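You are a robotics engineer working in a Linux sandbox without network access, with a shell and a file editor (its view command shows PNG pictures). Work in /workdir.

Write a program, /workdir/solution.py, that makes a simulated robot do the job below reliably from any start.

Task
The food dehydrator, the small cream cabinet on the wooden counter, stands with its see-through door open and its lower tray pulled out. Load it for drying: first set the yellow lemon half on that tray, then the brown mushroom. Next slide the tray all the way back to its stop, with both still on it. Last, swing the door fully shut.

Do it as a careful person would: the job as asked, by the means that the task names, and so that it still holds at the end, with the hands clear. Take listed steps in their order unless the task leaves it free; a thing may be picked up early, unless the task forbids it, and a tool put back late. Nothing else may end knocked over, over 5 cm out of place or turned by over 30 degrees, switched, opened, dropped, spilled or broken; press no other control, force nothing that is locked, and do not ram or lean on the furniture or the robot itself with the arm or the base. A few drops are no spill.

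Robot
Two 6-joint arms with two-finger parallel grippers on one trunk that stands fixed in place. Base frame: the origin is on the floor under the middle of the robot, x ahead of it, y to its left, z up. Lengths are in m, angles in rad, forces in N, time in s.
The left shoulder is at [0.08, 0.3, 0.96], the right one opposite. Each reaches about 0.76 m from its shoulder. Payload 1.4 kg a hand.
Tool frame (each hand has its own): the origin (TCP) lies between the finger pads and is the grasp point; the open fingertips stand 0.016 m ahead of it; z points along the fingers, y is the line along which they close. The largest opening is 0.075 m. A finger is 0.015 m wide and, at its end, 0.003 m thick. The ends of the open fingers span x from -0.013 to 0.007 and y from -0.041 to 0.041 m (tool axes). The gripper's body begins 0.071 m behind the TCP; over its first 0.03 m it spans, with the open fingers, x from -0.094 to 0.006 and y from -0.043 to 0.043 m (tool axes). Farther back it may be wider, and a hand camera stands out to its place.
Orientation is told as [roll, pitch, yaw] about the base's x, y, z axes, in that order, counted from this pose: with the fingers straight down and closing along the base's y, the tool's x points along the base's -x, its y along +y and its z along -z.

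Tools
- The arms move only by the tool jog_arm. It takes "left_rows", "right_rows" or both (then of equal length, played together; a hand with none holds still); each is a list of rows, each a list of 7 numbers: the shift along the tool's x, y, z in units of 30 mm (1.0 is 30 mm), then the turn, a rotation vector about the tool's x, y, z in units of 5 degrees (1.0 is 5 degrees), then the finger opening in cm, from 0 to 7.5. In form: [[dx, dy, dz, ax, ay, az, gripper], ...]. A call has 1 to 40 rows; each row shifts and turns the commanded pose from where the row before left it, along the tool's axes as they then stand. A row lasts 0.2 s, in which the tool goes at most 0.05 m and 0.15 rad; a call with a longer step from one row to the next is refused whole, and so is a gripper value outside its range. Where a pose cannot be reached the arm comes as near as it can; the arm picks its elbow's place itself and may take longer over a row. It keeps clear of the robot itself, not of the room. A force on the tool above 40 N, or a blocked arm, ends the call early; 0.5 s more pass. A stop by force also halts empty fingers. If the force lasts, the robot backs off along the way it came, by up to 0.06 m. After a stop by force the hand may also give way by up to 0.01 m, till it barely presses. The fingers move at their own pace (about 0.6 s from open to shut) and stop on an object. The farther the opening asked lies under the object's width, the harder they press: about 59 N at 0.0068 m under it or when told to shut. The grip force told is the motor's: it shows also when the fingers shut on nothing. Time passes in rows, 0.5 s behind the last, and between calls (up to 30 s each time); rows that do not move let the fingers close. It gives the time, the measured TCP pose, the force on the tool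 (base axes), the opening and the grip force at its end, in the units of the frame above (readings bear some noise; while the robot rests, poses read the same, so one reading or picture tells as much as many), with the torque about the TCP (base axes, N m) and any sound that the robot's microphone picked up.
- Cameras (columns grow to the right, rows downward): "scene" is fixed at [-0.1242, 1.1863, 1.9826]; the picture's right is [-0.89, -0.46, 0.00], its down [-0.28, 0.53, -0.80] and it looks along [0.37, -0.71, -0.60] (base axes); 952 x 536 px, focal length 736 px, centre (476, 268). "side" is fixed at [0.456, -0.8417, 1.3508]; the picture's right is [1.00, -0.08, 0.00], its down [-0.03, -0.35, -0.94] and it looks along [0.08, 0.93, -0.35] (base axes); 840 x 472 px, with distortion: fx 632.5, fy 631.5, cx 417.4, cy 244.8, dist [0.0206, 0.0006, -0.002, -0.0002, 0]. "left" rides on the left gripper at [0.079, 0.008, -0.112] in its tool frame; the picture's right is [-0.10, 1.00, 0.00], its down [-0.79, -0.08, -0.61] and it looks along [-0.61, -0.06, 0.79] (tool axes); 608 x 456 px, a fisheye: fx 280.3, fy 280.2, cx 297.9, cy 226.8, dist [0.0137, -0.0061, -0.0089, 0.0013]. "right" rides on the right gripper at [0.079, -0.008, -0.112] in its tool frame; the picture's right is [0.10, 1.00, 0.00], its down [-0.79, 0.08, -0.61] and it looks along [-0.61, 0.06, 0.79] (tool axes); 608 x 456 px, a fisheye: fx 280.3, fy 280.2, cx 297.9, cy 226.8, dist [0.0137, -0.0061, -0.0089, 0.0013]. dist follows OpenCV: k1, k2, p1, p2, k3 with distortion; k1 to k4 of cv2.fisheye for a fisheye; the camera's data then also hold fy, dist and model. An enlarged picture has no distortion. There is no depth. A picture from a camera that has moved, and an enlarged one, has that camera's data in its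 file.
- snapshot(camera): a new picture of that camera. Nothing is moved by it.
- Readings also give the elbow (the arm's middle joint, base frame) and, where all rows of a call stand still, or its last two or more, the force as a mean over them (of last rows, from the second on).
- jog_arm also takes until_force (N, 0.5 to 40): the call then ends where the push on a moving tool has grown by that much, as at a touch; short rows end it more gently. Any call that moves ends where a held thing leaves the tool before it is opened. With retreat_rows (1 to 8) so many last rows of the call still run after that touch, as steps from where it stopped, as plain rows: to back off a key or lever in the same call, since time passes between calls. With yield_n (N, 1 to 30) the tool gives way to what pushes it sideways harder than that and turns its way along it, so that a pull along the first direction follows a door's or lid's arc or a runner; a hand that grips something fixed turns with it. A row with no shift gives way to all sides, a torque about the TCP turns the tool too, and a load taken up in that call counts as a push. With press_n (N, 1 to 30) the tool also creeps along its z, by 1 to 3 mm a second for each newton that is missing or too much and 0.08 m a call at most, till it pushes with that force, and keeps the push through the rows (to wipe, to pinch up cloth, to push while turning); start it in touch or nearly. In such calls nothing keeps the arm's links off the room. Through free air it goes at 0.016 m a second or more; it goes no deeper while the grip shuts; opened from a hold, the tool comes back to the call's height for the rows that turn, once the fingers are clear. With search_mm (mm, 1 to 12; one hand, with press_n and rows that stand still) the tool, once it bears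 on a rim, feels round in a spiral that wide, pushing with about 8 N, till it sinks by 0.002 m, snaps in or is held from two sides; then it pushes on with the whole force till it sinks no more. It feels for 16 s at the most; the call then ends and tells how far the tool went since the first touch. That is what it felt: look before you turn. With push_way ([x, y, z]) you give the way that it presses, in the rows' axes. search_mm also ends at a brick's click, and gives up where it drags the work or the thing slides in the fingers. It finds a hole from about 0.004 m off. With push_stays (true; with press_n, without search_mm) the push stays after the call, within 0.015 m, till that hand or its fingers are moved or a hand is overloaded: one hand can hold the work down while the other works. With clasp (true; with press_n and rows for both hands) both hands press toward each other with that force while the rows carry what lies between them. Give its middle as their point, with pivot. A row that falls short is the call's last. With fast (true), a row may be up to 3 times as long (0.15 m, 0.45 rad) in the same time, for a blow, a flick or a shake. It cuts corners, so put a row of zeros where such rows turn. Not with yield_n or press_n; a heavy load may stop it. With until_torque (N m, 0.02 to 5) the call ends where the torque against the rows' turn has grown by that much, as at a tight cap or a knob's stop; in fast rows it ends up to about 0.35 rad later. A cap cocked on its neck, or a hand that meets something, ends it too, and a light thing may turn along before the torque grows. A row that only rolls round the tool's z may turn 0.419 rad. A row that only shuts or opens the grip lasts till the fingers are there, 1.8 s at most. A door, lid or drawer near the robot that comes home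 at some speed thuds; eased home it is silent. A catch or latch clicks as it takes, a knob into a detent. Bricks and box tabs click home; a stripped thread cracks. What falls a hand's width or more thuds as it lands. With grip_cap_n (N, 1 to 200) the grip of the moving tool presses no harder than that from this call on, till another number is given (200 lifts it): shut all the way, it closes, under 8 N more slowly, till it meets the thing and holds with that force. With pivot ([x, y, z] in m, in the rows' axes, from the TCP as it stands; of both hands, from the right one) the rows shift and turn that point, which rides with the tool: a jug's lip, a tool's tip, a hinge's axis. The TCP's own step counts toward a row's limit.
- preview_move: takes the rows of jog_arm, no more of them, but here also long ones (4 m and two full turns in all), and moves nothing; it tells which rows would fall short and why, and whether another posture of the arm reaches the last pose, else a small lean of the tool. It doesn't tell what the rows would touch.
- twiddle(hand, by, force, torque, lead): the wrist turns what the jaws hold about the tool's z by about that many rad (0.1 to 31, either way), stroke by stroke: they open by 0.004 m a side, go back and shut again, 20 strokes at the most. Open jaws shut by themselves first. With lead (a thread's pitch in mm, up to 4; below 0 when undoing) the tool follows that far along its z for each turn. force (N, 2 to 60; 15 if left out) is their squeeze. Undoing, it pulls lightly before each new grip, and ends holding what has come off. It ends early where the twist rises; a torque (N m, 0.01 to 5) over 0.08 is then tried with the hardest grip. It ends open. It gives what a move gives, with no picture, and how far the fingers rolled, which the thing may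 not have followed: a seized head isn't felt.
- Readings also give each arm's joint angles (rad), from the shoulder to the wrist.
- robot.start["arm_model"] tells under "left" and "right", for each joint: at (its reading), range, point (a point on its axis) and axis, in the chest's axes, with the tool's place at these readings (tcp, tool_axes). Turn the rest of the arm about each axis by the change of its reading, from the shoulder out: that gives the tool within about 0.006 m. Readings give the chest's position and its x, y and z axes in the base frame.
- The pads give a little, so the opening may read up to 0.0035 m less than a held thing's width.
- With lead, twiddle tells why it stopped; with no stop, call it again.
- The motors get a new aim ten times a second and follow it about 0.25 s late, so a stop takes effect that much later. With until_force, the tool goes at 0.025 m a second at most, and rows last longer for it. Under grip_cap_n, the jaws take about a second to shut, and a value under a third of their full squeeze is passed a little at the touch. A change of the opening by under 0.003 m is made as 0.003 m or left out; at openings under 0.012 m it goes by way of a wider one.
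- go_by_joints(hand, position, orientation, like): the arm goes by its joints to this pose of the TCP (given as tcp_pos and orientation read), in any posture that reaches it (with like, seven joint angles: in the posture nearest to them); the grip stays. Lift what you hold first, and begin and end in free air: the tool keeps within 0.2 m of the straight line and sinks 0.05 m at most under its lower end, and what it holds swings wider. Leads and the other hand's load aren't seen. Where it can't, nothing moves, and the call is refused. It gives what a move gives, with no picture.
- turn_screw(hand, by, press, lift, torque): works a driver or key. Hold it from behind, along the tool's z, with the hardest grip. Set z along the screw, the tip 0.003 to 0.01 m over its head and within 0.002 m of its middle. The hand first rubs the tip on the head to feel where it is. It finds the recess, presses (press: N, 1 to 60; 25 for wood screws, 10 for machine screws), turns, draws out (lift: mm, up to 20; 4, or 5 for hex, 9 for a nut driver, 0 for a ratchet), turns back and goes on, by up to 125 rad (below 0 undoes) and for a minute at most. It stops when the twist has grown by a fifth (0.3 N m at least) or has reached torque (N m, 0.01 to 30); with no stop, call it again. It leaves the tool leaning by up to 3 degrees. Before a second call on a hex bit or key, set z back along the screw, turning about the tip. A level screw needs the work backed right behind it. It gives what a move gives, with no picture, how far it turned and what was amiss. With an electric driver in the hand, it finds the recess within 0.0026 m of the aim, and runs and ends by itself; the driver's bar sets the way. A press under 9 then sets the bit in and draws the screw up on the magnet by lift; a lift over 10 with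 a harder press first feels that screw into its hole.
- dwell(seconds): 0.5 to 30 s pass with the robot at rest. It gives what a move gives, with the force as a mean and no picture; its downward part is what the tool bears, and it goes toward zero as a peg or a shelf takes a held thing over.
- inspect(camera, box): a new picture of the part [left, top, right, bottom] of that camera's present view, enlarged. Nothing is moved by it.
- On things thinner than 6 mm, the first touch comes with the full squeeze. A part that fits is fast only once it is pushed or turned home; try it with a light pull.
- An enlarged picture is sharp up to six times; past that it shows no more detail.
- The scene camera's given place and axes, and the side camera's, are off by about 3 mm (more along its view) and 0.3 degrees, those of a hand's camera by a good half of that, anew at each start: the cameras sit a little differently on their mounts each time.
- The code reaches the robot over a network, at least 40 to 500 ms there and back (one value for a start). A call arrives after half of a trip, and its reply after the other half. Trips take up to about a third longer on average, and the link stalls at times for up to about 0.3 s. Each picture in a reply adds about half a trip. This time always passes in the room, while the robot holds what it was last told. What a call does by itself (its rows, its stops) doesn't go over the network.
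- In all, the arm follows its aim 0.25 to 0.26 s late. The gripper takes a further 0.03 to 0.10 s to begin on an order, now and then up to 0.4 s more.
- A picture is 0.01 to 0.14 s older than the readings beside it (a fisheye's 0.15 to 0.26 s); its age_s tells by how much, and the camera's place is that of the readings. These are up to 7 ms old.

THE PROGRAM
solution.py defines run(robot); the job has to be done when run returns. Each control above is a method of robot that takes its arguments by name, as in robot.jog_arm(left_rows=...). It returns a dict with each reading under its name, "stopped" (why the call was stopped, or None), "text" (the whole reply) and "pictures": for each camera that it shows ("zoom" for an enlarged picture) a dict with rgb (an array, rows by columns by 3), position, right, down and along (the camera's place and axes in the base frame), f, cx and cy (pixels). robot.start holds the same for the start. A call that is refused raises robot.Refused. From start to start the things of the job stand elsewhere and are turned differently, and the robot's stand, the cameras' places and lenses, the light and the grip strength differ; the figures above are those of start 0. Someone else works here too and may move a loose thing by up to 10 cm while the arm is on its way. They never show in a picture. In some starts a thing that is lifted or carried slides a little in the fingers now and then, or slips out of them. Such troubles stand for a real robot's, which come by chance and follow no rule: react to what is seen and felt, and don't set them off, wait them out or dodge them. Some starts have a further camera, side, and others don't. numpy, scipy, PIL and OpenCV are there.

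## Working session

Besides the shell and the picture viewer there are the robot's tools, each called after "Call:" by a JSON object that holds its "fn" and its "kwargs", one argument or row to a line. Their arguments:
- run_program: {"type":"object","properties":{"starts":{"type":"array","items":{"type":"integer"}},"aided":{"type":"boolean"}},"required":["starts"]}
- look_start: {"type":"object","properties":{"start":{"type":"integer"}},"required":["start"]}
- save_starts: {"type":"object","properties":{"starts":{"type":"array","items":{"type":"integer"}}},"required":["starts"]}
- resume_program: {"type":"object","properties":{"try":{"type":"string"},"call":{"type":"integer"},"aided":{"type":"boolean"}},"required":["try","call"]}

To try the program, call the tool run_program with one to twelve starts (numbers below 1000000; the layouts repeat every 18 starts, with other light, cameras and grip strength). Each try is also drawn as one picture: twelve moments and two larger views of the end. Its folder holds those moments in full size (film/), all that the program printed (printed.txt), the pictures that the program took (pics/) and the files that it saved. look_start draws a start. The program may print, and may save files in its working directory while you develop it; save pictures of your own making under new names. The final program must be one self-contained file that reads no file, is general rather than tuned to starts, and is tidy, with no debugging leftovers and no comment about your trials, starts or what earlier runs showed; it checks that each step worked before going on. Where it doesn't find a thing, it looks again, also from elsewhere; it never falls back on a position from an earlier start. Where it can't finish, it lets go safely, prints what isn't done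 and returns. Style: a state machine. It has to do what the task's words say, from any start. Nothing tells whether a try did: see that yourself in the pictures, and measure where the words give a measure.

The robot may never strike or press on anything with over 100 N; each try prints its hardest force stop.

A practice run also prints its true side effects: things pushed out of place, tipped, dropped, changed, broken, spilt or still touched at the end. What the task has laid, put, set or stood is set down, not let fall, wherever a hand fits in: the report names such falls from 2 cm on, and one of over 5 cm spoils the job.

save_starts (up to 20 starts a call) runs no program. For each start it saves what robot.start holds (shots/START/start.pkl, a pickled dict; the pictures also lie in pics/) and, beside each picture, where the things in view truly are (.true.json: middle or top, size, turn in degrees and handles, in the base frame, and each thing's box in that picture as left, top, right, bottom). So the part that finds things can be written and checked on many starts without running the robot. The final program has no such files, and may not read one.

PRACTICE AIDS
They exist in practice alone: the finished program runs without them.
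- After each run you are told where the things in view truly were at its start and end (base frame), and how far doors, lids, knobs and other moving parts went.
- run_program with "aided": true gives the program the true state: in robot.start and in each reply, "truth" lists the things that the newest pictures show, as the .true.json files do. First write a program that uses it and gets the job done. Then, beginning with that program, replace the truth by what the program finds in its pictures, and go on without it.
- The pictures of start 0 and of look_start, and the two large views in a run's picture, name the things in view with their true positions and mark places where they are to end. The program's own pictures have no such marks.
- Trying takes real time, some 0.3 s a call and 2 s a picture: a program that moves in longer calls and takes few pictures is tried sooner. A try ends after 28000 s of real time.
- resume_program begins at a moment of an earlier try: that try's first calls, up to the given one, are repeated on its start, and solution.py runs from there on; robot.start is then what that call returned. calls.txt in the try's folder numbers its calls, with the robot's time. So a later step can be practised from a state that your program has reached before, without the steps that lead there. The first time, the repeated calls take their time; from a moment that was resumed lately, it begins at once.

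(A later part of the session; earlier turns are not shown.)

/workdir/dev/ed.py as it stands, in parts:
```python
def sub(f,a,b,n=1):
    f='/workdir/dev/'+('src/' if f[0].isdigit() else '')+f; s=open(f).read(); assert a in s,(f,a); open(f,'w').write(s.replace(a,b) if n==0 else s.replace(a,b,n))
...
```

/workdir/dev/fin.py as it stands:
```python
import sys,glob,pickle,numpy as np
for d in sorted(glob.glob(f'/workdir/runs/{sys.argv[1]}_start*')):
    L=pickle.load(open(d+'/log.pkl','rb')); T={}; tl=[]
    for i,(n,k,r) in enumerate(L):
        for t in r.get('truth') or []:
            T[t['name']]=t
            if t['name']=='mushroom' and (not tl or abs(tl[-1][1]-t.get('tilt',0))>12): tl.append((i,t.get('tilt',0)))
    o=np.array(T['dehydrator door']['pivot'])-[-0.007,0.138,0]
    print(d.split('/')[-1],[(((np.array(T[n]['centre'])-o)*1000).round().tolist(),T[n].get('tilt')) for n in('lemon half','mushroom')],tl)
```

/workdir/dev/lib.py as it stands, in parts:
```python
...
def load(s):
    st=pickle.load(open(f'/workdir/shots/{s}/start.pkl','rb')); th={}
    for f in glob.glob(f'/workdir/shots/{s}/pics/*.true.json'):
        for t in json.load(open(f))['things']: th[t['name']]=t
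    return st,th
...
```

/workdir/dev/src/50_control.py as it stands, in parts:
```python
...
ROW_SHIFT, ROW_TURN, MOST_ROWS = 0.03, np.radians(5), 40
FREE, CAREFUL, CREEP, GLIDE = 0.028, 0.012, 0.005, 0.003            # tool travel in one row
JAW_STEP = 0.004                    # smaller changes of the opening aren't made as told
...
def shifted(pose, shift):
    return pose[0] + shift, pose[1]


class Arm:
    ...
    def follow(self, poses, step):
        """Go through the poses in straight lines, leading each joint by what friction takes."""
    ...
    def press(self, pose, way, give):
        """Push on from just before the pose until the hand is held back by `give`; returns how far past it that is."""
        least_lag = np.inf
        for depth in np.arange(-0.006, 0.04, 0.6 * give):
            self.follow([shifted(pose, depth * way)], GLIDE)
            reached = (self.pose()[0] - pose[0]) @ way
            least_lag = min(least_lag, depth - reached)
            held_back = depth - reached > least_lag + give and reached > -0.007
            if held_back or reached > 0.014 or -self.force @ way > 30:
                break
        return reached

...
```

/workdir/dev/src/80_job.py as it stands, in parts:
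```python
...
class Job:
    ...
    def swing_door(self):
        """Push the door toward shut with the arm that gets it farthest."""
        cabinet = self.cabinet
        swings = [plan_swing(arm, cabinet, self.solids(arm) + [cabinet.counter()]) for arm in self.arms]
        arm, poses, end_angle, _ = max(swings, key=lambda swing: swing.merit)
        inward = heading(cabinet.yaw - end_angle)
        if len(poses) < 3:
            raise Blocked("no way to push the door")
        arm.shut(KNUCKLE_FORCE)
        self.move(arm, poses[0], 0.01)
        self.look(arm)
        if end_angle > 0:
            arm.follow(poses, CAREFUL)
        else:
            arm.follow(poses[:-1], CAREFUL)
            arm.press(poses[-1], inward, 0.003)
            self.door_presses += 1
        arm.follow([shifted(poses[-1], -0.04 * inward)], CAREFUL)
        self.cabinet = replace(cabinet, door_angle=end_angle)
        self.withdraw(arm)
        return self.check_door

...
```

```bash
cd /workdir/dev && python3 - <<'E'
import pickle,glob,numpy as np
for f in sorted(glob.glob('/workdir/runs/044_start*/log.pkl')):
    L=pickle.load(open(f,'rb'))
    w=sorted({round(r['right_grip_width']*1000,1) for n,k,r in L if 'right_grip_width' in r}|{round(r['left_grip_width']*1000,1) for n,k,r in L if 'left_grip_width' in r})
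    print(f.split('/')[-2],w)
L=pickle.load(open('/workdir/runs/044_start165/log.pkl','rb'))
for i in range(36,53):
    n,k,r=L[i]
    if n=='jog_arm': print(i,[round(x[6]*10,1) for x in k['right_rows']][-5:],k.get('grip_cap_n'),r['right_grip_width'],r['right_gripper_force'],r['time'])
E
grep -n -B12 -A6 "open_to #51" ../runs/044_start165/dev.txt | cut -c1-170
```

```text
044_start161 [0.0, 5.3, 5.5, 47.3, 47.5, 52.0, 53.0, 53.4, 59.0, 64.0, 64.4, 71.0, 75.0]
044_start162 [0.0, 4.2, 4.4, 47.3, 51.9, 54.1, 60.1, 64.2, 71.1, 74.6, 74.8, 75.0]
044_start163 [0.0, 5.0, 47.0, 50.9, 51.8, 53.8, 54.7, 58.1, 59.0, 64.1, 70.8, 71.0, 74.9]
044_start164 [0.0, 5.2, 5.3, 47.5, 47.6, 52.0, 53.4, 53.7, 59.0, 63.5, 70.4, 74.4, 74.5, 75.0]
044_start165 [0.0, 5.8, 45.8, 51.9, 54.2, 60.0, 63.8, 71.3, 74.2, 75.1]
044_start166 [0.0, 5.5, 47.2, 51.5, 53.0, 53.4, 58.9, 64.4, 70.6, 74.5, 74.9]
044_start167 [0.4, 4.9, 5.1, 47.3, 51.9, 54.0, 59.1, 64.2, 70.9, 74.9, 75.0]
044_start168 [0.6, 5.3, 5.6, 47.4, 47.7, 52.1, 55.2, 60.1, 64.5, 71.3, 74.7, 75.0]
044_start169 [0.0, 5.7, 47.5, 52.1, 52.9, 53.3, 59.0, 63.4, 71.4, 75.0]
36 [70.8, 70.8, 70.8, 70.8, 70.8] None 0.0713 0.0 67.2
40 [75.0, 75.0] None 0.0751 0.2 76.5
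41 [75.0, 75.0, 75.0, 75.0, 75.0] None 0.0751 0.1 80.5
42 [75.0, 75.0] None 0.0751 0.1 81.6
44 [75.0, 75.0] None 0.0751 0.1 83.5
45 [75.0, 75.0, 75.0, 75.0, 75.0] None 0.0751 0.1 85.5
46 [75.0, 75.0, 75.0, 75.0] None 0.0751 0.1 87.0
47 [75.0, 75.0, 75.0, 75.0] None 0.0751 0.0 88.5
49 [68.0, 64.0, 60.0, 56.0, 52.0] 200.0 0.0519 0.0 90.7
50 [52.0, 52.0] None 0.0519 0.0 91.8
51 [47.1, 47.1] None 0.0458 4.8 93.0
52 [47.1, 47.1, 47.1, 47.1, 47.1] None 0.0458 5.1 95.7
53-    follow #41 r at [-235.8 -269.4   54.7] [ 1.5 56.9] miss [-2.5 -1.4 -7.8] F [-0.5 -0.9  2.7] w 75.0 f 0.1
54-    follow #42 r at [-235.2 -268.4   64.1] [ 1.5 57.6] miss [-1.9 -0.3  1.6] F [ 1.1 -0.3 -3. ] w 75.0 f 0.1
55-close_in t=81.6 mt None grasp [ 1.5 57.5] app [-38.9  -1.   38.9] merit 23
56-    sight_cabinet #43 share 0.83 shift [-1.3  0.5 -1.5] turn [-0.1  0.3 -0.1]
57-    spot_food #43 mushroom [-191.4 -266.4   23.9] tilt 0 [1.4 0.6 0.6] 
58-    follow #44 r at [-230.7 -266.9   64.3] [ 1.6 57.8] miss [1.3 0.5 1.3] F [-2.8  0.1  0.9] w 75.0 f 0.1
59-    follow #45 r at [-209.9 -267.7   40. ] [ 1.1 57.3] miss [ 0.7 -0.8 -1.6] F [-4.   0.1  1. ] w 75.0 f 0.1
60-    follow #46 r at [-200.4 -265.7   31.1] [ 1.2 57.2] miss [ 0.4  0.9 -0.9] F [-4.4 -1.7  0.7] w 75.0 f 0.1
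61-    follow #47 r at [-192.  -266.7   24.5] [ 1.4 57.1] miss [ 1.1 -0.2  0.4] F [-3.5  0.   1.3] w 75.0 f 0.0
62-    spot_food #48 mushroom [-188.9 -267.3   22.4] tilt 0 [ 2.5 -0.9 -1.6] 
63-take t=88.5 mt None
64-    open_to #50 52.0 w 51.9 f 0.0
65:    open_to #51 47.1 w 45.8 f 4.8
66-    follow #52 r at [-213.5 -267.4   56.2] [ 1.3 57.3] miss [ 1.8 -0.2  0.3] F [ 3.3  1.3 -0.2] w 45.8 f 5.1
67-carry t=95.7 mt None
68-    sight_cabinet #53 share 0.79 shift [-0.1  0.9  1.3] turn [-0.3 -0.1  0.4]
69-    spot_food #53 mushroom [-208.2 -264.7   54.4] tilt 0 [ 2.3  2.5 -0.9] 
70-    follow #54 r at [-99.3  43.   97.4] [18.2 57. ] miss [ 3.3 -0.3  1. ] F [-14.2  -8.7  -4. ] w 45.8 f 4.5
71-set_down t=107.6 mt None spot [-98.   46.7  43. ] [18.2 57.1] merit 20 held [-6.6  1.7  2.2]
```

View /workdir/runs/044_start168/film.png

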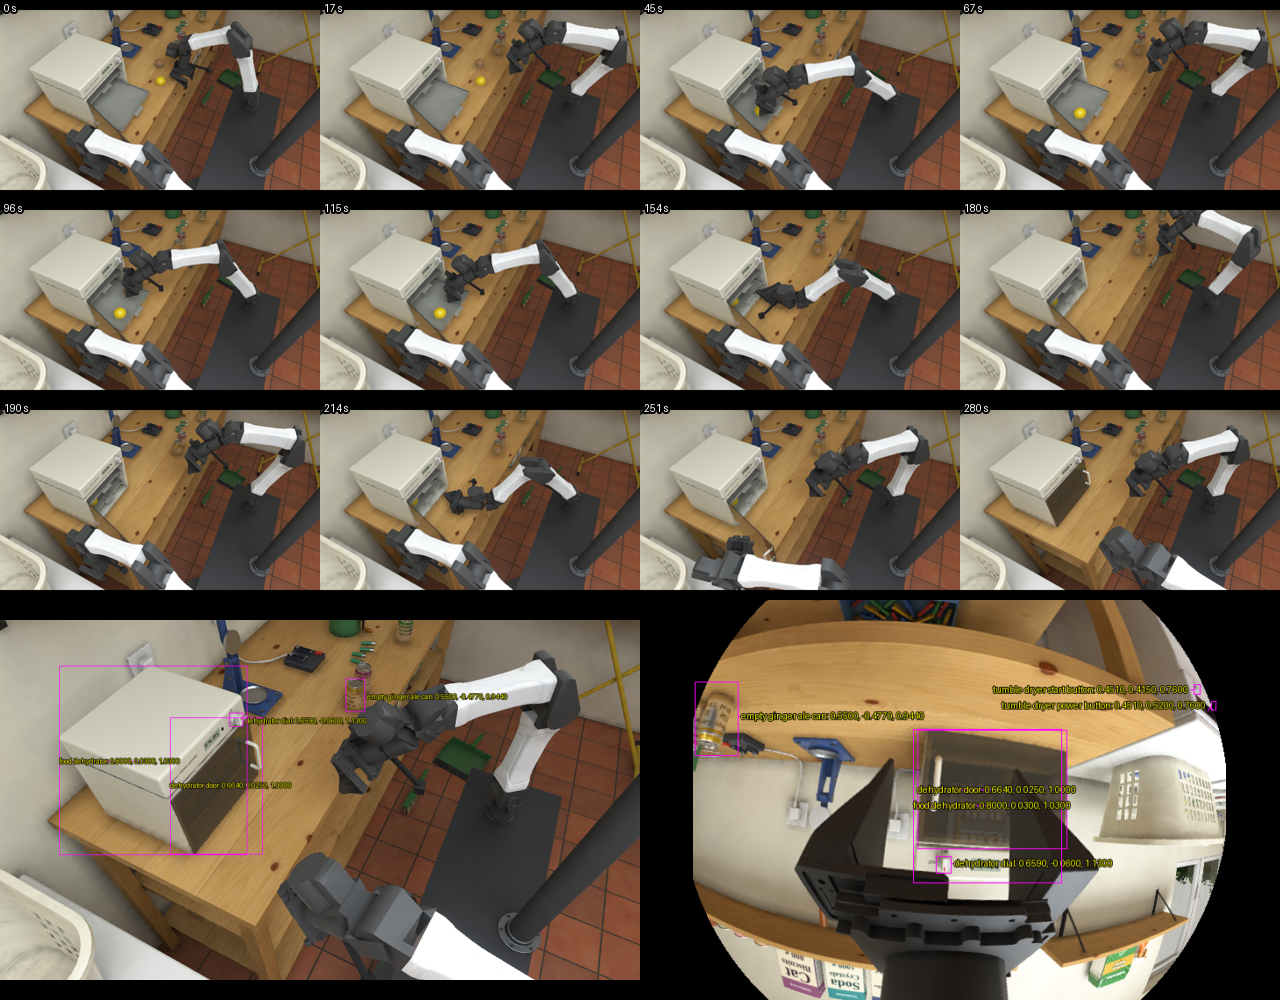

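```bash
cd /workdir/runs && for s in 168 169; do echo == $s; awk '/^push_tray/{f=1} f' 044_start$s/dev.txt | grep -E "^[a-z]|find_|press|sight" | cut -c1-140 | head -50; done
```

```text
== 168
push_tray t=122.1 mt None
    sight_cabinet #68 share 0.72 shift [-4.9 -1.3 -2.2] turn [ 0.1 -0.  -0.3]
    press #80 reached -5.4
locate t=169.4 mt None
    find_door #87 108.0 true None
survey t=169.4 mt None
    sight_cabinet #88 share 0.90 shift [-3.9 -3.6  3.3] turn [0.4 0.  0.3]
    find_tray #90 0 true None
    find_cans #90 [[-111.0, -594.0], [-123.0, -504.0]]
    find_food #90 lemon half [81.6 48.6 58.5] tilt 0 score 0.87 
    find_food #90 mushroom [ 87.8 -17.5  65.8] tilt 81 score 0.39 
look_again t=169.4 mt None
locate t=179.5 mt None
    find_door #95 109.0 true None
survey t=179.5 mt None
    sight_cabinet #96 share 0.83 shift [0.9 0.2 0.9] turn [ 0.3 -0.3 -0.2]
    find_tray #98 0 true None
    find_cans #98 [[-117.0, -510.0], [-111.0, -594.0]]
    find_food #98 lemon half [81.6 48.1 58.5] tilt 0 score 0.88 
    find_food #98 mushroom [ -67.5 -616.4   22. ] tilt 170 score 0.20 
look_again t=179.5 mt None
locate t=189.9 mt None
    find_door #103 109.0 true None
survey t=189.9 mt None
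    sight_cabinet #104 share 0.93 shift [ 0.4 -2.2 -0.2] turn [-0.5 -0.   0.2]
    find_tray #106 28 true None
    find_cans #106 [[-111.0, -594.0], [-117.0, -510.0], [-111.0, -654.0], [-201.0, -570.0]]
    find_food #106 lemon half [81.9 47.9 58.1] tilt 0 score 0.66 
    find_food #106 mushroom [ -74.4 -626.5   22.4] tilt 0 score 0.15 
look_again t=189.9 mt None
locate t=200.2 mt None
    find_door #111 109.0 true None
survey t=200.2 mt None
    sight_cabinet #112 share 0.84 shift [ 0.  -1.3 -0.8] turn [-0.   0.2  0.4]
    find_tray #114 10 true None
    find_cans #114 [[-111.0, -594.0], [-117.0, -510.0]]
    find_food #114 lemon half [81.3 48.8 58.8] tilt 0 score 0.87 
    find_food #114 mushroom [105.3 -11.6  65.2] tilt 81 score 0.48 
push_tray t=200.2 mt None
    sight_cabinet #117 share 0.68 shift [-1.5  3.5 -8.4] turn [0.3 0.9 1. ]
    press #123 reached -4.5
locate t=232.7 mt None
    find_door #130 109.0 true None
survey t=232.7 mt None
    sight_cabinet #131 share 0.91 shift [ 1.6 -2.7  5.1] turn [-0.4 -1.   0.2]
    find_tray #133 0 true None
    find_cans #133 [[-111.0, -594.0], [-117.0, -510.0]]
    find_food #133 lemon half [81.5 48.6 58.6] tilt 0 score 0.84 
    find_food #133 mushroom [ 99.4 -13.4  64.5] tilt 45 score 0.42 
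swing_door t=232.7 mt None
== 169
push_tray t=118.0 mt None
    sight_cabinet #65 share 0.65 shift [-1.6  0.  -1.6] turn [-0.3  0.1  0.2]
    press #77 reached -5.8
locate t=165.4 mt None
    find_door #84 109.0 true None
survey t=165.4 mt None
    sight_cabinet #85 share 0.81 shift [-2.7 -4.7  1.4] turn [ 0.3  0.1 -0.1]
    find_tray #87 -2 true None
    find_cans #87 [[-123.0, -528.0], [-117.0, -612.0]]
    find_food #87 lemon half [ 99.1 -46.6  58.9] tilt 0 score 0.95 
    find_food #87 mushroom [-26.1 148.6  21.8] tilt 170 score 0.15 
look_again t=165.4 mt None
locate t=176.4 mt None
    find_door #92 109.0 true None
survey t=176.4 mt None
    sight_cabinet #93 share 0.80 shift [ 0.6  0.9 -1.6] turn [ 0.3  0.2 -0.1]
    find_tray #95 0 true None
    find_cans #95 [[-123.0, -528.0], [-117.0, -612.0], [-195.0, -684.0]]
    find_food #95 lemon half [100.1 -44.2  57.7] tilt 0 score 0.33 
    find_food #95 mushroom [96.3 90.1 64.4] tilt 0 score 0.69 
look_again t=176.4 mt None
locate t=185.1 mt None
    find_door #100 109.0 true None
survey t=185.1 mt None
    sight_cabinet #101 share 0.95 shift [ 1.6 -1.7  0.5] turn [-0.1 -0.2 -0. ]
    find_tray #103 0 true None
    find_cans #103 [[-123.0, -528.0], [-117.0, -606.0], [-81.0, -684.0]]
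    find_food #103 lemon half [106.9 -42.   57.6] tilt 0 score 0.88 
    find_food #103 mushroom [100.4  86.5  64.7] tilt 0 score 0.53 
swing_door t=185.1 mt None
    sight_cabinet #106 share 0.85 shift [-6.6 -2.5  0.4] turn [-0.5  1.9  0.9]
check_door t=217.8 mt None
    sight_cabinet #110 share 0.84 shift [-1.5  2.5  1.9] turn [ 0.1 -0.3 -0.4]
    sight_cabinet #111 share 0.79 shift [ 0.3 -0.3  0.3] turn [-0.   0.   0.1]
    find_door #113 30.5 true None
swing_door t=217.8 mt None
    sight_cabinet #116 share 0.73 shift [-3.3  2.8 -0.5] turn [0.1 0.2 0.5]
    press #125 reached 2.4
check_door t=249.6 mt None
    sight_cabinet #128 share 0.84 shift [-0.3  0.8 -1. ] turn [-0.1 -0.  -0. ]
    sight_cabinet #129 share 0.83 shift [-2.1 -2.1  1.6] turn [ 0.1  0.  -0.5]
    find_door #131 0.0 true None
end 249.6
```

```bash
cd /workdir/runs && for s in 168 167; do awk '/^push_tray/{f++} f==1' 044_start$s/dev.txt | grep -E "follow|heard|press" | cut -c1-130 | head -19; done; ls 044_start168/film 044_start168/pics | tr '\n' ' '; cd ../dev; for d in ../runs/02[2356]_* ../runs/044_*; do [ -f $d/dev.txt ] && echo $(basename $d) $(grep -c thud $d/dev.txt) "pre:" $(awk '/^push_tray/{exit} /find_food.*mushroom/{l=$0} END{print l}' $d/dev.txt | sed -E 's/.*mushroom//') "post:" $(awk '/^push_tray/{f=1} f&&/find_food.*mushroom/' $d/dev.txt | sed -E 's/.*mushroom//' | awk '{print $NF, $0}' | sort -n | tail -1 | cut -d' ' -f2-); done
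```

```text
    follow #67 r at [-193.   -53.7   45.7] [-14.9  81.6] miss [ 0.9 -0.7 -1.5] F [-2.8 -2.   2.3] w 5.3 f 0.1
    follow #69 r at [-176.1  -52.4   50.6] [-14.6  82.2] miss [-0.3  0.6  3.3] F [-3.1 -1.   1.5] w 5.3 f 0.0
    follow #70 r at [-165.1  -53.    45.4] [-14.7  82. ] miss [-0.3  0.  -1.9] F [-2.5 -1.2  1.2] w 5.3 f 0.1
    follow #71 r at [-142.   -53.7   44.7] [-15.   82.2] miss [-3.1 -0.7 -2.5] F [-4.8 -2.7  1.1] w 5.3 f 0.1
    follow #72 r at [-82.4 -53.6  44.7] [-15.3  82.1] miss [-3.5 -0.6 -2.5] F [-6.1 -2.3  1.8] w 5.3 f 0.1
    follow #73 r at [ -6.4 -53.7  45. ] [-15.4  82. ] miss [-4.5 -0.7 -2.2] F [-5.7 -3.1  0.9] w 5.3 f 0.0
    follow #74 r at [ -4.6 -53.9  44.9] [-15.3  82. ] miss [-4.7 -0.9 -2.3] F [-5.7 -3.2  0.9] w 5.3 f 0.0
    follow #75 r at [ -3.4 -53.7  45.1] [-15.5  82. ] miss [-4.7 -0.7 -2.1] F [-7.8 -4.5  2.1] w 5.3 f 0.1
    follow #76 r at [ -2.5 -53.9  44.9] [-15.4  82. ] miss [-5.  -0.9 -2.4] F [-7.4 -3.3  2. ] w 5.3 f 0.0
    ! 77 {'heard': 'thud'}
    follow #77 r at [ -0.6 -53.8  44.9] [-15.5  82.1] miss [-4.3 -0.8 -2.4] F [-7.3 -2.6  1. ] w 5.3 f 0.0
    follow #78 r at [  0.4 -53.7  45. ] [-15.4  82. ] miss [-4.5 -0.7 -2.2] F [-8.9 -3.   2. ] w 5.3 f 0.2
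    follow #79 r at [  0.6 -53.6  44.9] [-15.6  81.9] miss [-5.5 -0.6 -2.3] F [-11.4  -5.3   1.6] w 5.3 f 0.1
    follow #80 r at [  0.7 -53.7  44.9] [-15.7  81.9] miss [-6.6 -0.8 -2.3] F [-12.3  -5.9   1.7] w 5.3 f 0.0
    press #80 reached -5.4
    follow #81 r at [-61.  -53.3  42.4] [-14.9  81.9] miss [-1.7 -0.3 -4.9] F [ 3.7  2.9 -2.5] w 5.3 f 0.0
    follow #83 r at [-281.4 -120.5  144.7] [ 5.8 44.5] miss [-1.4 -0.5  4.7] F [2.4 3.  0.9] w 75.0 f 0.1
    follow #91 r at [-299.8 -400.4  166.8] [14.8 39.6] miss [ 0.2 -0.4 -3.2] F [-1.4  1.6 -3.1] w 75.0 f 0.1
    follow #99 r at [-300.2 -258.1  171.4] [10.2 41.9] miss [-0.2  1.9  1.4] F [-1.6 -1.5 -2. ] w 75.0 f 0.0
    follow #64 r at [-196.  -104.6   45.4] [15.2 81.8] miss [-2.1 -2.6 -1.8] F [-2.7 -2.5  2.2] w 5.1 f 0.0
    follow #66 r at [-176.5 -100.5   46.3] [15.3 82.2] miss [-0.6  1.5 -1. ] F [-3.6 -2.8  1.7] w 5.1 f 0.1
    follow #67 r at [-164.9 -101.6   48.1] [15.3 82.1] miss [-0.1  0.4  0.9] F [-3.1 -4.3  0.9] w 5.1 f 0.0
    follow #68 r at [-144.1 -101.1   48.2] [14.6 82.3] miss [-5.2  0.9  1. ] F [-8.7 -4.2  1.7] w 5.1 f 0.0
    follow #69 r at [ -84.8 -100.7   48.7] [14.6 82. ] miss [-6.   1.3  1.5] F [-9.4 -4.4  1.2] w 5.1 f 0.1
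    follow #70 r at [  -6.6 -100.3   49.6] [14.7 81.8] miss [-4.7  1.7  2.4] F [-10.9  -5.2   1. ] w 5.1 f 0.1
    follow #71 r at [  -4.6 -100.2   49.3] [14.7 81.9] miss [-4.8  1.8  2.1] F [-11.   -5.7   1.2] w 5.1 f 0.0
    follow #72 r at [ -3.2 -99.9  49.5] [14.7 81.8] miss [-4.5  2.1  2.3] F [-11.1  -5.6   1. ] w 5.1 f 0.0
    follow #73 r at [  -2.3 -100.    49.6] [14.8 81.7] miss [-4.8  2.   2.4] F [-11.5  -5.6   1.5] w 5.1 f 0.0
    follow #74 r at [ -0.1 -99.9  49.7] [14.6 81.9] miss [-3.9  2.1  2.5] F [-10.6  -4.5   0.8] w 5.1 f 0.0
    follow #75 r at [   0.2 -100.2   49.6] [14.6 81.9] miss [-4.8  1.8  2.4] F [-10.3  -6.5   1.2] w 5.1 f 0.0
    follow #76 r at [   2.2 -100.    49.5] [14.8 81.9] miss [-3.9  1.9  2.2] F [-10.3  -5.4   2. ] w 5.1 f 0.0
    follow #77 r at [   2.3 -100.1   49.5] [14.8 81.9] miss [-5.   1.8  2.2] F [-11.4  -3.9   1.3] w 5.1 f 0.1
    follow #78 r at [   4.2 -100.    49.9] [14.8 81.9] miss [-4.4  2.   2.6] F [-11.4  -4.4   1.3] w 5.1 f 0.0
    follow #79 r at [   4.9 -100.1   49.7] [14.7 82. ] miss [-4.9  1.9  2.4] F [-11.4  -5.7   0.7] w 5.1 f 0.0
    ! 80 {'heard': 'thud'}
    follow #80 r at [   7.2 -100.    49.8] [14.8 81.9] miss [-3.7  2.   2.5] F [-11.6  -5.1   1.2] w 5.1 f 0.1
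    follow #81 r at [  7.7 -99.9  49.8] [14.8 81.9] miss [-4.4  2.1  2.6] F [-11.4  -5.4   1. ] w 5.1 f 0.1
    follow #82 r at [  8.  -99.8  49.7] [14.5 81.6] miss [-5.4  2.2  2.5] F [-15.3  -6.3   1.1] w 4.9 f 0.1
044_start168/film: 00_0s.png 01_17s.png 02_45s.png 03_67s.png 04_96s.png 05_115s.png 06_154s.png 07_180s.png 08_190s.png 09_214s.png 10_251s.png 11_280s.png  044_start168/pics: 000_left.json 000_left.png 000_right.json 000_right.png 000_scene.json 000_scene.png 000_side.json 000_side.png 001_scene.json 001_scene.png 002_side.json 002_side.png 003_zoom.json 003_zoom.png 004_zoom.json 004_zoom.png 007_right.json 007_right.png 008_zoom.json 008_zoom.png 009_zoom.json 009_zoom.png 013_right.json 013_right.png 019_right.json 019_right.png 025_right.json 025_right.png 029_right.json 029_right.png 038_right.json 038_right.png 039_zoom.json 039_zoom.png 040_zoom.json 040_zoom.png 044_right.json 044_right.png 050_right.json 050_right.png 056_right.json 056_right.png 059_right.json 059_right.png 066_right.json 066_right.png 069_right.json 069_right.png 078_right.json 078_right.png 079_zoom.json 079_zoom.png 080_zoom.json 080_zoom.png 084_right.json 084_right.png 103_scene.json 103_scene.png 104_side.json 104_side.png 105_zoom.json 105_zoom.png 106_zoom.json 106_zoom.png 107_right.json 107_right.png 108_zoom.json 108_zoom.png 109_zoom.json 109_zoom.png 112_scene.json 112_scene.png 113_side.json 113_side.png 114_zoom.json 114_zoom.png 115_zoom.json 115_zoom.png 116_right.json 116_right.png 117_zoom.json 117_zoom.png 118_zoom.json 118_zoom.png 121_scene.json 121_scene.png 122_side.json 122_side.png 123_zoom.json 123_zoom.png 124_zoom.json 124_zoom.png 125_right.json 125_right.png 126_zoom.json 126_zoom.png 127_zoom.json 127_zoom.png 130_scene.json 130_scene.png 131_side.json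 131_side.png 132_zoom.json 132_zoom.png 133_zoom.json 133_zoom.png 134_right.json 134_right.png 135_zoom.json 135_zoom.png 136_zoom.json 136_zoom.png 140_right.json 140_right.png 151_scene.json 151_scene.png 152_side.json 152_side.png 153_zoom.json 153_zoom.png 154_zoom.json 154_zoom.png 155_right.json 155_right.png 156_zoom.json 156_zoom.png 157_zoom.json 157_zoom.png 161_left.json 161_left.png 178_left.json 178_left.png 179_right.json 179_right.png 180_zoom.json 180_zoom.png 181_zoom.json 181_zoom.png 022_start108 0 pre: [-96.5 -82.3 66.2] tilt 0 score 0.83 post: [ 79.7 -96.4 64.6] tilt 45 score 0.54
022_start109 0 pre: [-178.2 -179.5 23.6] tilt 0 score 0.78 post:
022_start110 0 pre: [-90.3 -80.3 65.2] tilt 45 score 0.83 post: [ 69. -79.6 64.3] tilt 45 score 0.85
022_start111 0 pre: [-108.7 49.7 66.4] tilt 0 score 0.72 post: [50.3 44.8 64.8] tilt 45 score 0.56
022_start112 0 pre: [-96.5 -83.3 66.5] tilt 0 score 0.86 post: [ 82.5 -77.3 64.2] tilt 0 score 0.65
022_start113 0 pre: [-94.8 -76.6 66.5] tilt 0 score 0.82 post: [ 82.1 -73.2 64.1] tilt 0 score 0.75
022_start114 0 pre: [-61.7 -64.4 66.6] tilt 0 score 0.76 post: [119.7 -62.4 64.2] tilt 0 score 0.59
022_start115 0 pre: [-63.8 -65.2 66.4] tilt 0 score 0.74 post: [115.3 -63. 63.9] tilt 0 score 0.68
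022_start116 1 pre: [-62.3 -62.5 66.5] tilt 0 score 0.86 post: [ 55. -80.5 65.8] tilt 45 score 0.87
023_start109 0 pre: [-103.3 -65.5 67.2] tilt 0 score 0.79 post: [ 75.8 -68.8 64.1] tilt 0 score 0.78
023_start113 0 pre: [-91.2 -78.5 66.4] tilt 0 score 0.80 post: [ 82.4 -75.6 64.1] tilt 0 score 0.72
023_start117 0 pre: [-114.1 -92.7 66.1] tilt 0 score 0.78 post: [ 44.6 -93.9 65.5] tilt 0 score 0.80
023_start118 0 pre: [-67. -62.1 66.7] tilt 0 score 0.76 post: [108.8 -58.9 63.6] tilt 0 score 0.68
023_start119 0 pre: post:
023_start120 0 pre: [-94. -84.4 66.5] tilt 0 score 0.77 post: [ 80.5 -83.8 64.3] tilt 0 score 0.73
023_start121 0 pre: [-101.3 -70.2 66.6] tilt 0 score 0.83 post: [ 67.5 -71.2 64.9] tilt 0 score 0.89
023_start122 0 pre: [-96. -81.9 67.1] tilt 0 score 0.77 post: [ 45.4 -81.7 66.3] tilt 81 score 0.82
023_start123 0 pre: [-99.2 -83.3 65.9] tilt 0 score 0.79 post: [105.6 -73.1 65.5] tilt 170 score 0.66
023_start124 0 pre: [-90.1 -83.5 66. ] tilt 0 score 0.87 post: [ 60.7 -97.4 63.7] tilt 45 score 0.87
023_start125 1 pre: [-77.5 68.9 65.8] tilt 0 score 0.81 post: [100.9 92.8 65.1] tilt 0 score 0.74
025_start126 0 pre: [-95.2 -81.7 65.8] tilt 0 score 0.82 post: [ 78.8 -78.5 64.5] tilt 0 score 0.76
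025_start127 0 pre: [-98.2 -86.1 66.6] tilt 0 score 0.75 post: [ 80.3 -84. 63.7] tilt 0 score 0.73
025_start128 0 pre: [-84.2 -53.5 65.6] tilt 0 score 0.73 post: [ 62.5 -55.4 65.1] tilt 0 score 0.83
025_start131 0 pre: [-97.6 -81.2 65.2] tilt 0 score 0.77 post: [ 82.8 -77.9 63.8] tilt 0 score 0.63
025_start133 0 pre: [-75. 51.2 66.2] tilt 0 score 0.73 post: [117.6 65.8 65. ] tilt 0 score 0.61
025_start134 1 pre: [-59.8 -68.8 67.4] tilt 0 score 0.85 post: [106.2 -66.1 65.5] tilt 0 score 0.76
025_start135 0 pre: [-115.8 2. 66.1] tilt 45 score 0.49 post: [77.1 3.1 66.5] tilt 81 score 0.45
025_start137 0 pre: [-81.3 -68.7 66.5] tilt 0 score 0.78 post: [ 83.5 -66.5 64.4] tilt 0 score 0.67
025_start143 1 pre: [-77.2 47.9 66.6] tilt 0 score 0.84 post: [57.2 26.4 67. ] tilt 81 score 0.84
026_start144 0 pre: [-99.6 -81.4 65.5] tilt 0 score 0.82 post: [ 75.8 -78.7 64.9] tilt 0 score 0.83
026_start145 0 pre: [-109.1 -66.6 66.3] tilt 0 score 0.77 post: [ 72.8 -65.4 63.6] tilt 0 score 0.80
026_start147 1 pre: [-66.2 -49.3 66. ] tilt 0 score 0.80 post: [105.1 -50.7 63.6] tilt 0 score 0.75
026_start148 0 pre: [-98.3 -84.4 65.4] tilt 0 score 0.82 post: [ 72.5 -81.4 64.9] tilt 0 score 0.79
026_start149 0 pre: [-105.8 -89.9 66.2] tilt 45 score 0.72 post: [102.6 -86.3 64.8] tilt 170 score 0.72
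026_start152 1 pre: [-71.3 -52.9 65.6] tilt 0 score 0.85 post: [ 85. -52.6 64.7] tilt 0 score 0.79
026_start155 1 pre: [-77.4 -59.2 65.2] tilt 0 score 0.77 post: [147.2 -48.7 65. ] tilt 45 score 0.40
026_start159 0 pre: [-120.6 -75.5 65.8] tilt 0 score 0.84 post: [ 157. -164.1 21.8] tilt 0 score 0.35
026_start160 1 pre: [-101.3 -85.9 65.9] tilt 0 score 0.84 post: [ 83.7 -81. 64.4] tilt 0 score 0.74
044_start161 0 pre: [-75.9 50. 66.6] tilt 0 score 0.83 post: [95.6 52. 64.5] tilt 0 score 0.65
044_start162 0 pre: [-105.4 -88.2 66.2] tilt 0 score 0.88 post: [ 69. -100.5 64.4] tilt 45 score 0.57
044_start163 1 pre: [-99.8 -82.4 66.8] tilt 0 score 0.77 post: [ 85.2 -78.1 64. ] tilt 0 score 0.72
044_start164 0 pre: [-76.7 -64.4 66.8] tilt 0 score 0.82 post: [ 60.6 -45.1 66.5] tilt 81 score 0.86
044_start165 0 pre: [-111.7 38.9 67. ] tilt 0 score 0.75 post: [46.3 39.1 66.1] tilt 0 score 0.67
044_start166 0 pre: [-98.4 -80.2 65.9] tilt 0 score 0.85 post: [ 64.2 -94.4 64.5] tilt 45 score 0.70
044_start167 1 pre: [-99.8 -78.5 66.7] tilt 0 score 0.81 post: [ 70.6 -76.7 64.4] tilt 0 score 0.77
044_start168 1 pre: [-76.5 -52.6 66.9] tilt 0 score 0.77 post: [105.3 -11.6 65.2] tilt 81 score 0.48
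044_start169 1 pre: [-79.3 67.7 65.2] tilt 0 score 0.69 post: [96.3 90.1 64.4] tilt 0 score 0.69
```

```bash
cd /workdir/dev && python3 fin.py 015; python3 fin.py 016; ls ../runs/026_start159/pics | grep png | tail -32 | tr '\n' ' '
```

```text
015_start10 [([96.0, 27.0, 59.0], 0), ([94.0, -61.0, 66.0], 0)] [(0, 0)]
015_start14 [([74.0, -12.0, 59.0], 0), ([67.0, -80.0, 66.0], 0)] [(0, 0)]
015_start15 [([99.0, -4.0, 59.0], 0), ([53.0, -85.0, 66.0], 0)] [(0, 0)]
015_start26 [([82.0, 33.0, 59.0], 0), ([88.0, -71.0, 66.0], 0)] [(0, 0)]
015_start4 [([82.0, 30.0, 59.0], 0), ([66.0, -94.0, 64.0], 45)] [(0, 0), (67, 44)]
015_start6 [([80.0, 28.0, 59.0], 0), ([69.0, -63.0, 64.0], 48)] [(0, 0), (42, 51)]
016_start19 [([89.0, 11.0, 59.0], 0), ([73.0, -55.0, 67.0], 81)] [(0, 0), (83, 27), (84, 81)]
016_start20 [([84.0, 33.0, 59.0], 0), ([79.0, -64.0, 66.0], 0)] [(0, 0)]
016_start27 [([97.0, -64.0, 59.0], 0), ([93.0, 31.0, 67.0], 81)] [(0, 0), (86, 81)]
016_start30 [([85.0, 14.0, 59.0], 0), ([81.0, -47.0, 64.0], 45)] [(0, 0), (72, 73), (73, 45)]
016_start31 [([83.0, 12.0, 59.0], 0), ([48.0, -65.0, 67.0], 81)] [(0, 0), (66, 88)]
016_start34 [([87.0, 13.0, 59.0], 0), ([59.0, -102.0, 63.0], 47)] [(0, 0), (52, 23), (53, 47)]
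016_start35 [([101.0, 13.0, 59.0], 0), ([83.0, -61.0, 66.0], 0)] [(0, 0)]
016_start41 [([64.0, -6.0, 59.0], 0), ([55.0, -88.0, 66.0], 0)] [(0, 0)]
024_right.png 028_right.png 032_right.png 041_right.png 042_zoom.png 047_right.png 053_right.png 057_right.png 060_right.png 070_right.png 071_zoom.png 075_right.png 093_scene.png 094_zoom.png 095_right.png 096_zoom.png 099_scene.png 100_zoom.png 101_right.png 102_zoom.png 105_scene.png 106_zoom.png 107_right.png 108_zoom.png 111_scene.png 112_zoom.png 113_right.png 114_zoom.png 118_left.png 136_left.png 137_right.png 138_zoom.png 
```

```bash
cd /workdir/dev && python3 - <<'E'
import pickle,numpy as np
for d,(a,b) in {'015_start4':(62,70),'016_start19':(76,86),'016_start27':(80,88),'016_start30':(66,75),'016_start31':(60,68)}.items():
    L=pickle.load(open(f'/workdir/runs/{d}/log.pkl','rb')); print(d)
    for i in range(a,b):
        n,k,r=L[i]; T={t['name']:t for t in r.get('truth') or []}
        m=T.get('mushroom',{}); tr=T.get('lower dehydrator tray',{})
        print('  ',i,n,len(k.get('right_rows',[])),'tray',tr.get('now'),'tilt',m.get('tilt'),m.get('centre'),r.get('right_wrist_force'),r.get('heard') or '')
E
python3 - <<'E'
from PIL import Image
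ims=[Image.open(f'/workdir/runs/026_start159/pics/{n}_right.png').convert('RGB').rotate(180) for n in ('070','095','101','113')]
W=Image.new('RGB',(1216,912))
for i,m in enumerate(ims): W.paste(m,(608*(i%2),456*(i//2)))
W.save('/tmp/m159.png')
E
```

```text
015_start4
   62 jog_arm 27 tray 0.0109 tilt 0 [0.771, -0.052, 0.966] [-10.2, -4.8, 0.7] 
   63 jog_arm 2 tray 0.0086 tilt 0 [0.774, -0.052, 0.966] [-10.4, -3.6, 0.9] 
   64 jog_arm 2 tray 0.0059 tilt 0 [0.776, -0.052, 0.966] [-10.7, -4.4, 1.1] 
   65 jog_arm 2 tray 0.0046 tilt 0 [0.777, -0.052, 0.966] [-10.9, -3.4, 0.9] 
   66 jog_arm 2 tray 0.0021 tilt 0 [0.78, -0.052, 0.966] [-9.2, -3.3, 1.7] 
   67 jog_arm 2 tray -0.0 tilt 44 [0.779, -0.068, 0.966] [-11.4, -3.8, 2.3] thud
   68 jog_arm 2 tray -0.0 tilt 45 [0.786, -0.064, 0.964] [-15.8, -6.2, 1.4] 
   69 jog_arm 2 tray -0.0 tilt 45 [0.786, -0.064, 0.964] [-19.8, -6.9, 2.3] 
016_start19
   76 jog_arm 27 tray 0.0105 tilt 0 [0.818, -0.104, 0.966] [-10.3, -2.8, 0.9] 
   77 jog_arm 5 tray 0.0082 tilt 0 [0.82, -0.104, 0.966] [-9.1, -3.1, 1.5] 
   78 jog_arm 5 tray 0.006 tilt 0 [0.822, -0.104, 0.966] [-9.2, -2.9, 1.2] 
   79 jog_arm 5 tray 0.0038 tilt 0 [0.824, -0.104, 0.966] [-9.7, -3.0, 1.5] 
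   80 jog_arm 5 tray 0.0016 tilt 0 [0.827, -0.104, 0.966] [-10.0, -3.4, 0.7] 
   81 jog_arm 5 tray -0.0 tilt 0 [0.828, -0.104, 0.966] [-11.4, -3.1, 1.9] thud
   82 jog_arm 5 tray -0.0 tilt 0 [0.828, -0.104, 0.966] [-22.3, -5.8, 3.1] 
   83 jog_arm 5 tray -0.0 tilt 27 [0.835, -0.096, 0.966] [-10.7, -0.8, 2.8] 
   84 jog_arm 7 tray 0.0 tilt 81 [0.843, -0.075, 0.967] [6.7, 1.8, -2.6] 
   85 jog_arm 2 tray 0.0 tilt 81 [0.843, -0.075, 0.967] [2.8, 0.9, -0.3] 
016_start27
   80 inspect 0 tray 0.0 tilt 0 [0.731, 0.109, 0.966] None 
   81 jog_arm 0 tray 0.0 tilt 0 [0.731, 0.109, 0.966] [0.8, 0.0, -1.3] 
   82 jog_arm 0 tray 0.0 tilt 0 [0.731, 0.109, 0.966] [0.4, 1.1, -0.8] 
   83 snapshot 0 tray 0.0 tilt 0 [0.731, 0.109, 0.966] None 
   84 jog_arm 0 tray 0.0 tilt 0 [0.731, 0.109, 0.966] [0.2, 0.9, -0.6] 
   85 jog_arm 0 tray 0.0 tilt 0 [0.731, 0.109, 0.966] [0.8, 1.4, -0.5] 
   86 jog_arm 0 tray 0.0 tilt 81 [0.763, 0.111, 0.967] [-0.2, 1.1, 0.5] click
   87 jog_arm 0 tray 0.0 tilt 81 [0.763, 0.111, 0.967] [0.7, 0.9, -0.7] 
016_start30
   66 jog_arm 10 tray 0.1447 tilt 0 [0.653, -0.034, 0.966] [-7.9, -2.1, 3.3] 
   67 jog_arm 21 tray 0.0841 tilt 0 [0.714, -0.034, 0.966] [-9.7, -2.8, 3.1] 
   68 jog_arm 27 tray 0.0057 tilt 0 [0.792, -0.034, 0.966] [-12.2, -5.3, 0.7] 
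   69 jog_arm 5 tray 0.0039 tilt 0 [0.794, -0.034, 0.966] [-10.7, -5.1, 0.8] 
   70 jog_arm 5 tray 0.0029 tilt 0 [0.795, -0.034, 0.966] [-11.9, -4.5, 1.7] 
   71 jog_arm 5 tray 0.0006 tilt 0 [0.798, -0.034, 0.966] [-11.3, -4.2, 1.3] 
   72 jog_arm 5 tray -0.0 tilt 73 [0.81, -0.008, 0.967] [-16.2, -6.6, 2.0] 
   73 jog_arm 5 tray -0.0 tilt 45 [0.8, -0.016, 0.964] [-20.2, -7.1, 1.8] 
   74 jog_arm 7 tray 0.0 tilt 45 [0.801, -0.017, 0.964] [5.3, 2.7, -1.1] 
016_start31
   60 jog_arm 21 tray 0.0878 tilt 0 [0.662, 0.021, 0.966] [-8.1, -3.4, 2.1] 
   61 jog_arm 27 tray 0.0098 tilt 0 [0.74, 0.021, 0.966] [-8.9, -4.5, 2.1] 
   62 jog_arm 5 tray 0.0073 tilt 0 [0.742, 0.021, 0.966] [-9.1, -5.3, 1.9] 
   63 jog_arm 5 tray 0.0049 tilt 0 [0.745, 0.021, 0.966] [-9.9, -4.1, 0.4] 
   64 jog_arm 5 tray 0.0034 tilt 0 [0.746, 0.021, 0.966] [-9.7, -4.0, 0.7] 
   65 jog_arm 5 tray 0.0017 tilt 0 [0.748, 0.021, 0.966] [-10.1, -4.3, 1.7] 
   66 jog_arm 5 tray -0.0 tilt 88 [0.715, 0.016, 0.968] [-12.6, -6.5, 1.8] thud
   67 jog_arm 5 tray -0.0 tilt 81 [0.718, 0.015, 0.967] [-15.1, -7.0, 3.1] 
```

View /tmp/m159.png

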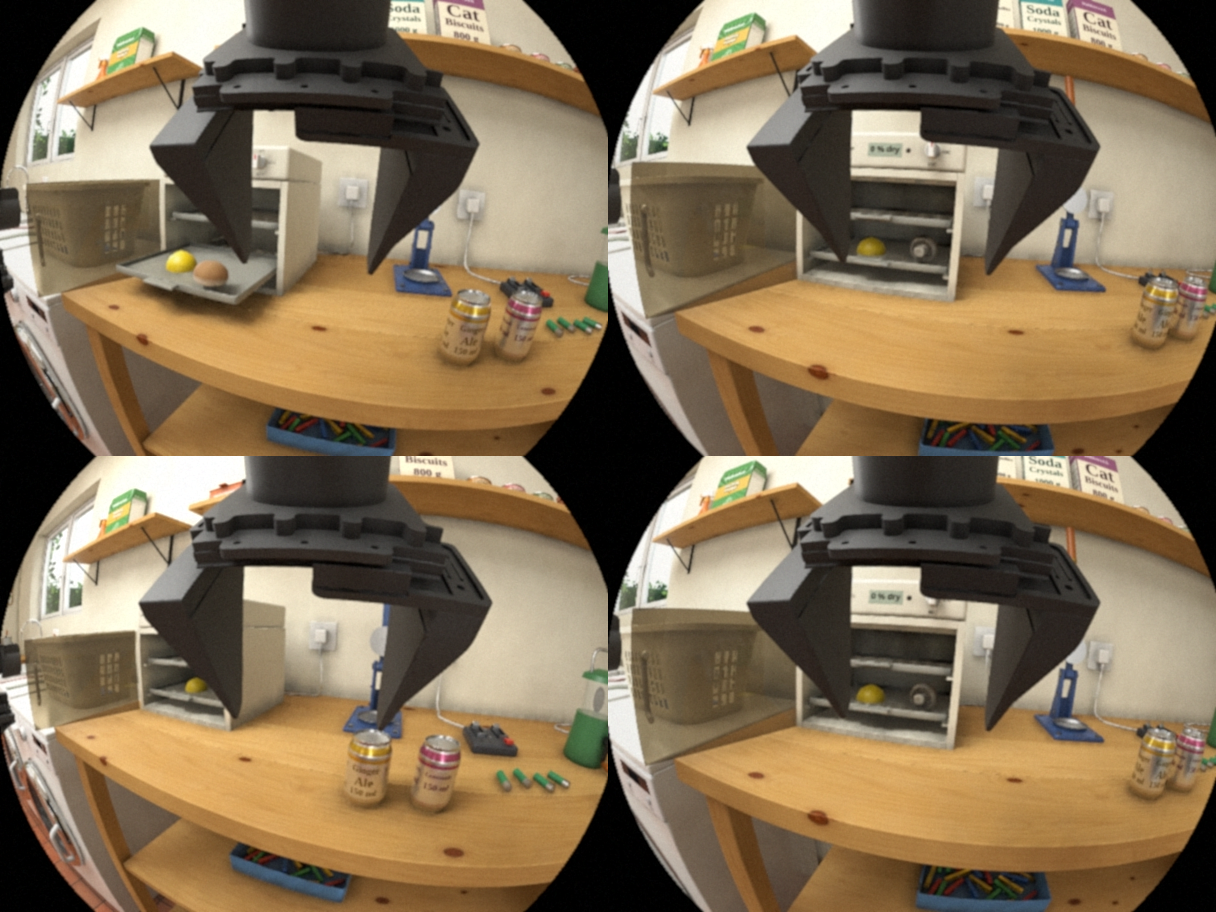

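```bash
cd /workdir/dev && python3 - <<'E'
from ed import *
sub('50_control.py','FREE, CAREFUL, CREEP, GLIDE = 0.028, 0.012, 0.005, 0.003            # tool travel in one row',
 'FREE, CAREFUL, CREEP, GLIDE, EASE = 0.028, 0.012, 0.005, 0.003, 0.0003      # tool travel in one row')
sub('50_control.py','''            self.follow([shifted(pose, depth * way)], GLIDE)
            reached''','''            self.follow([shifted(pose, depth * way)], EASE)
            reached''')
sub('80_job.py','''            arm.follow(poses[:-1], CAREFUL)
''','''            arm.follow(poses[:-1], CAREFUL)
            arm.follow([shifted(poses[-1], -0.008 * inward)], GLIDE)
''')
E
./mk.sh x_dev.py && python3 smoke.py 014_start1 2>&1 | tail -3
```

```text
built
check_door -> swing_door 0.9s 362 MB
Not done: tray slid in, door shut
give_up -> None 0.0s 362 MB
```

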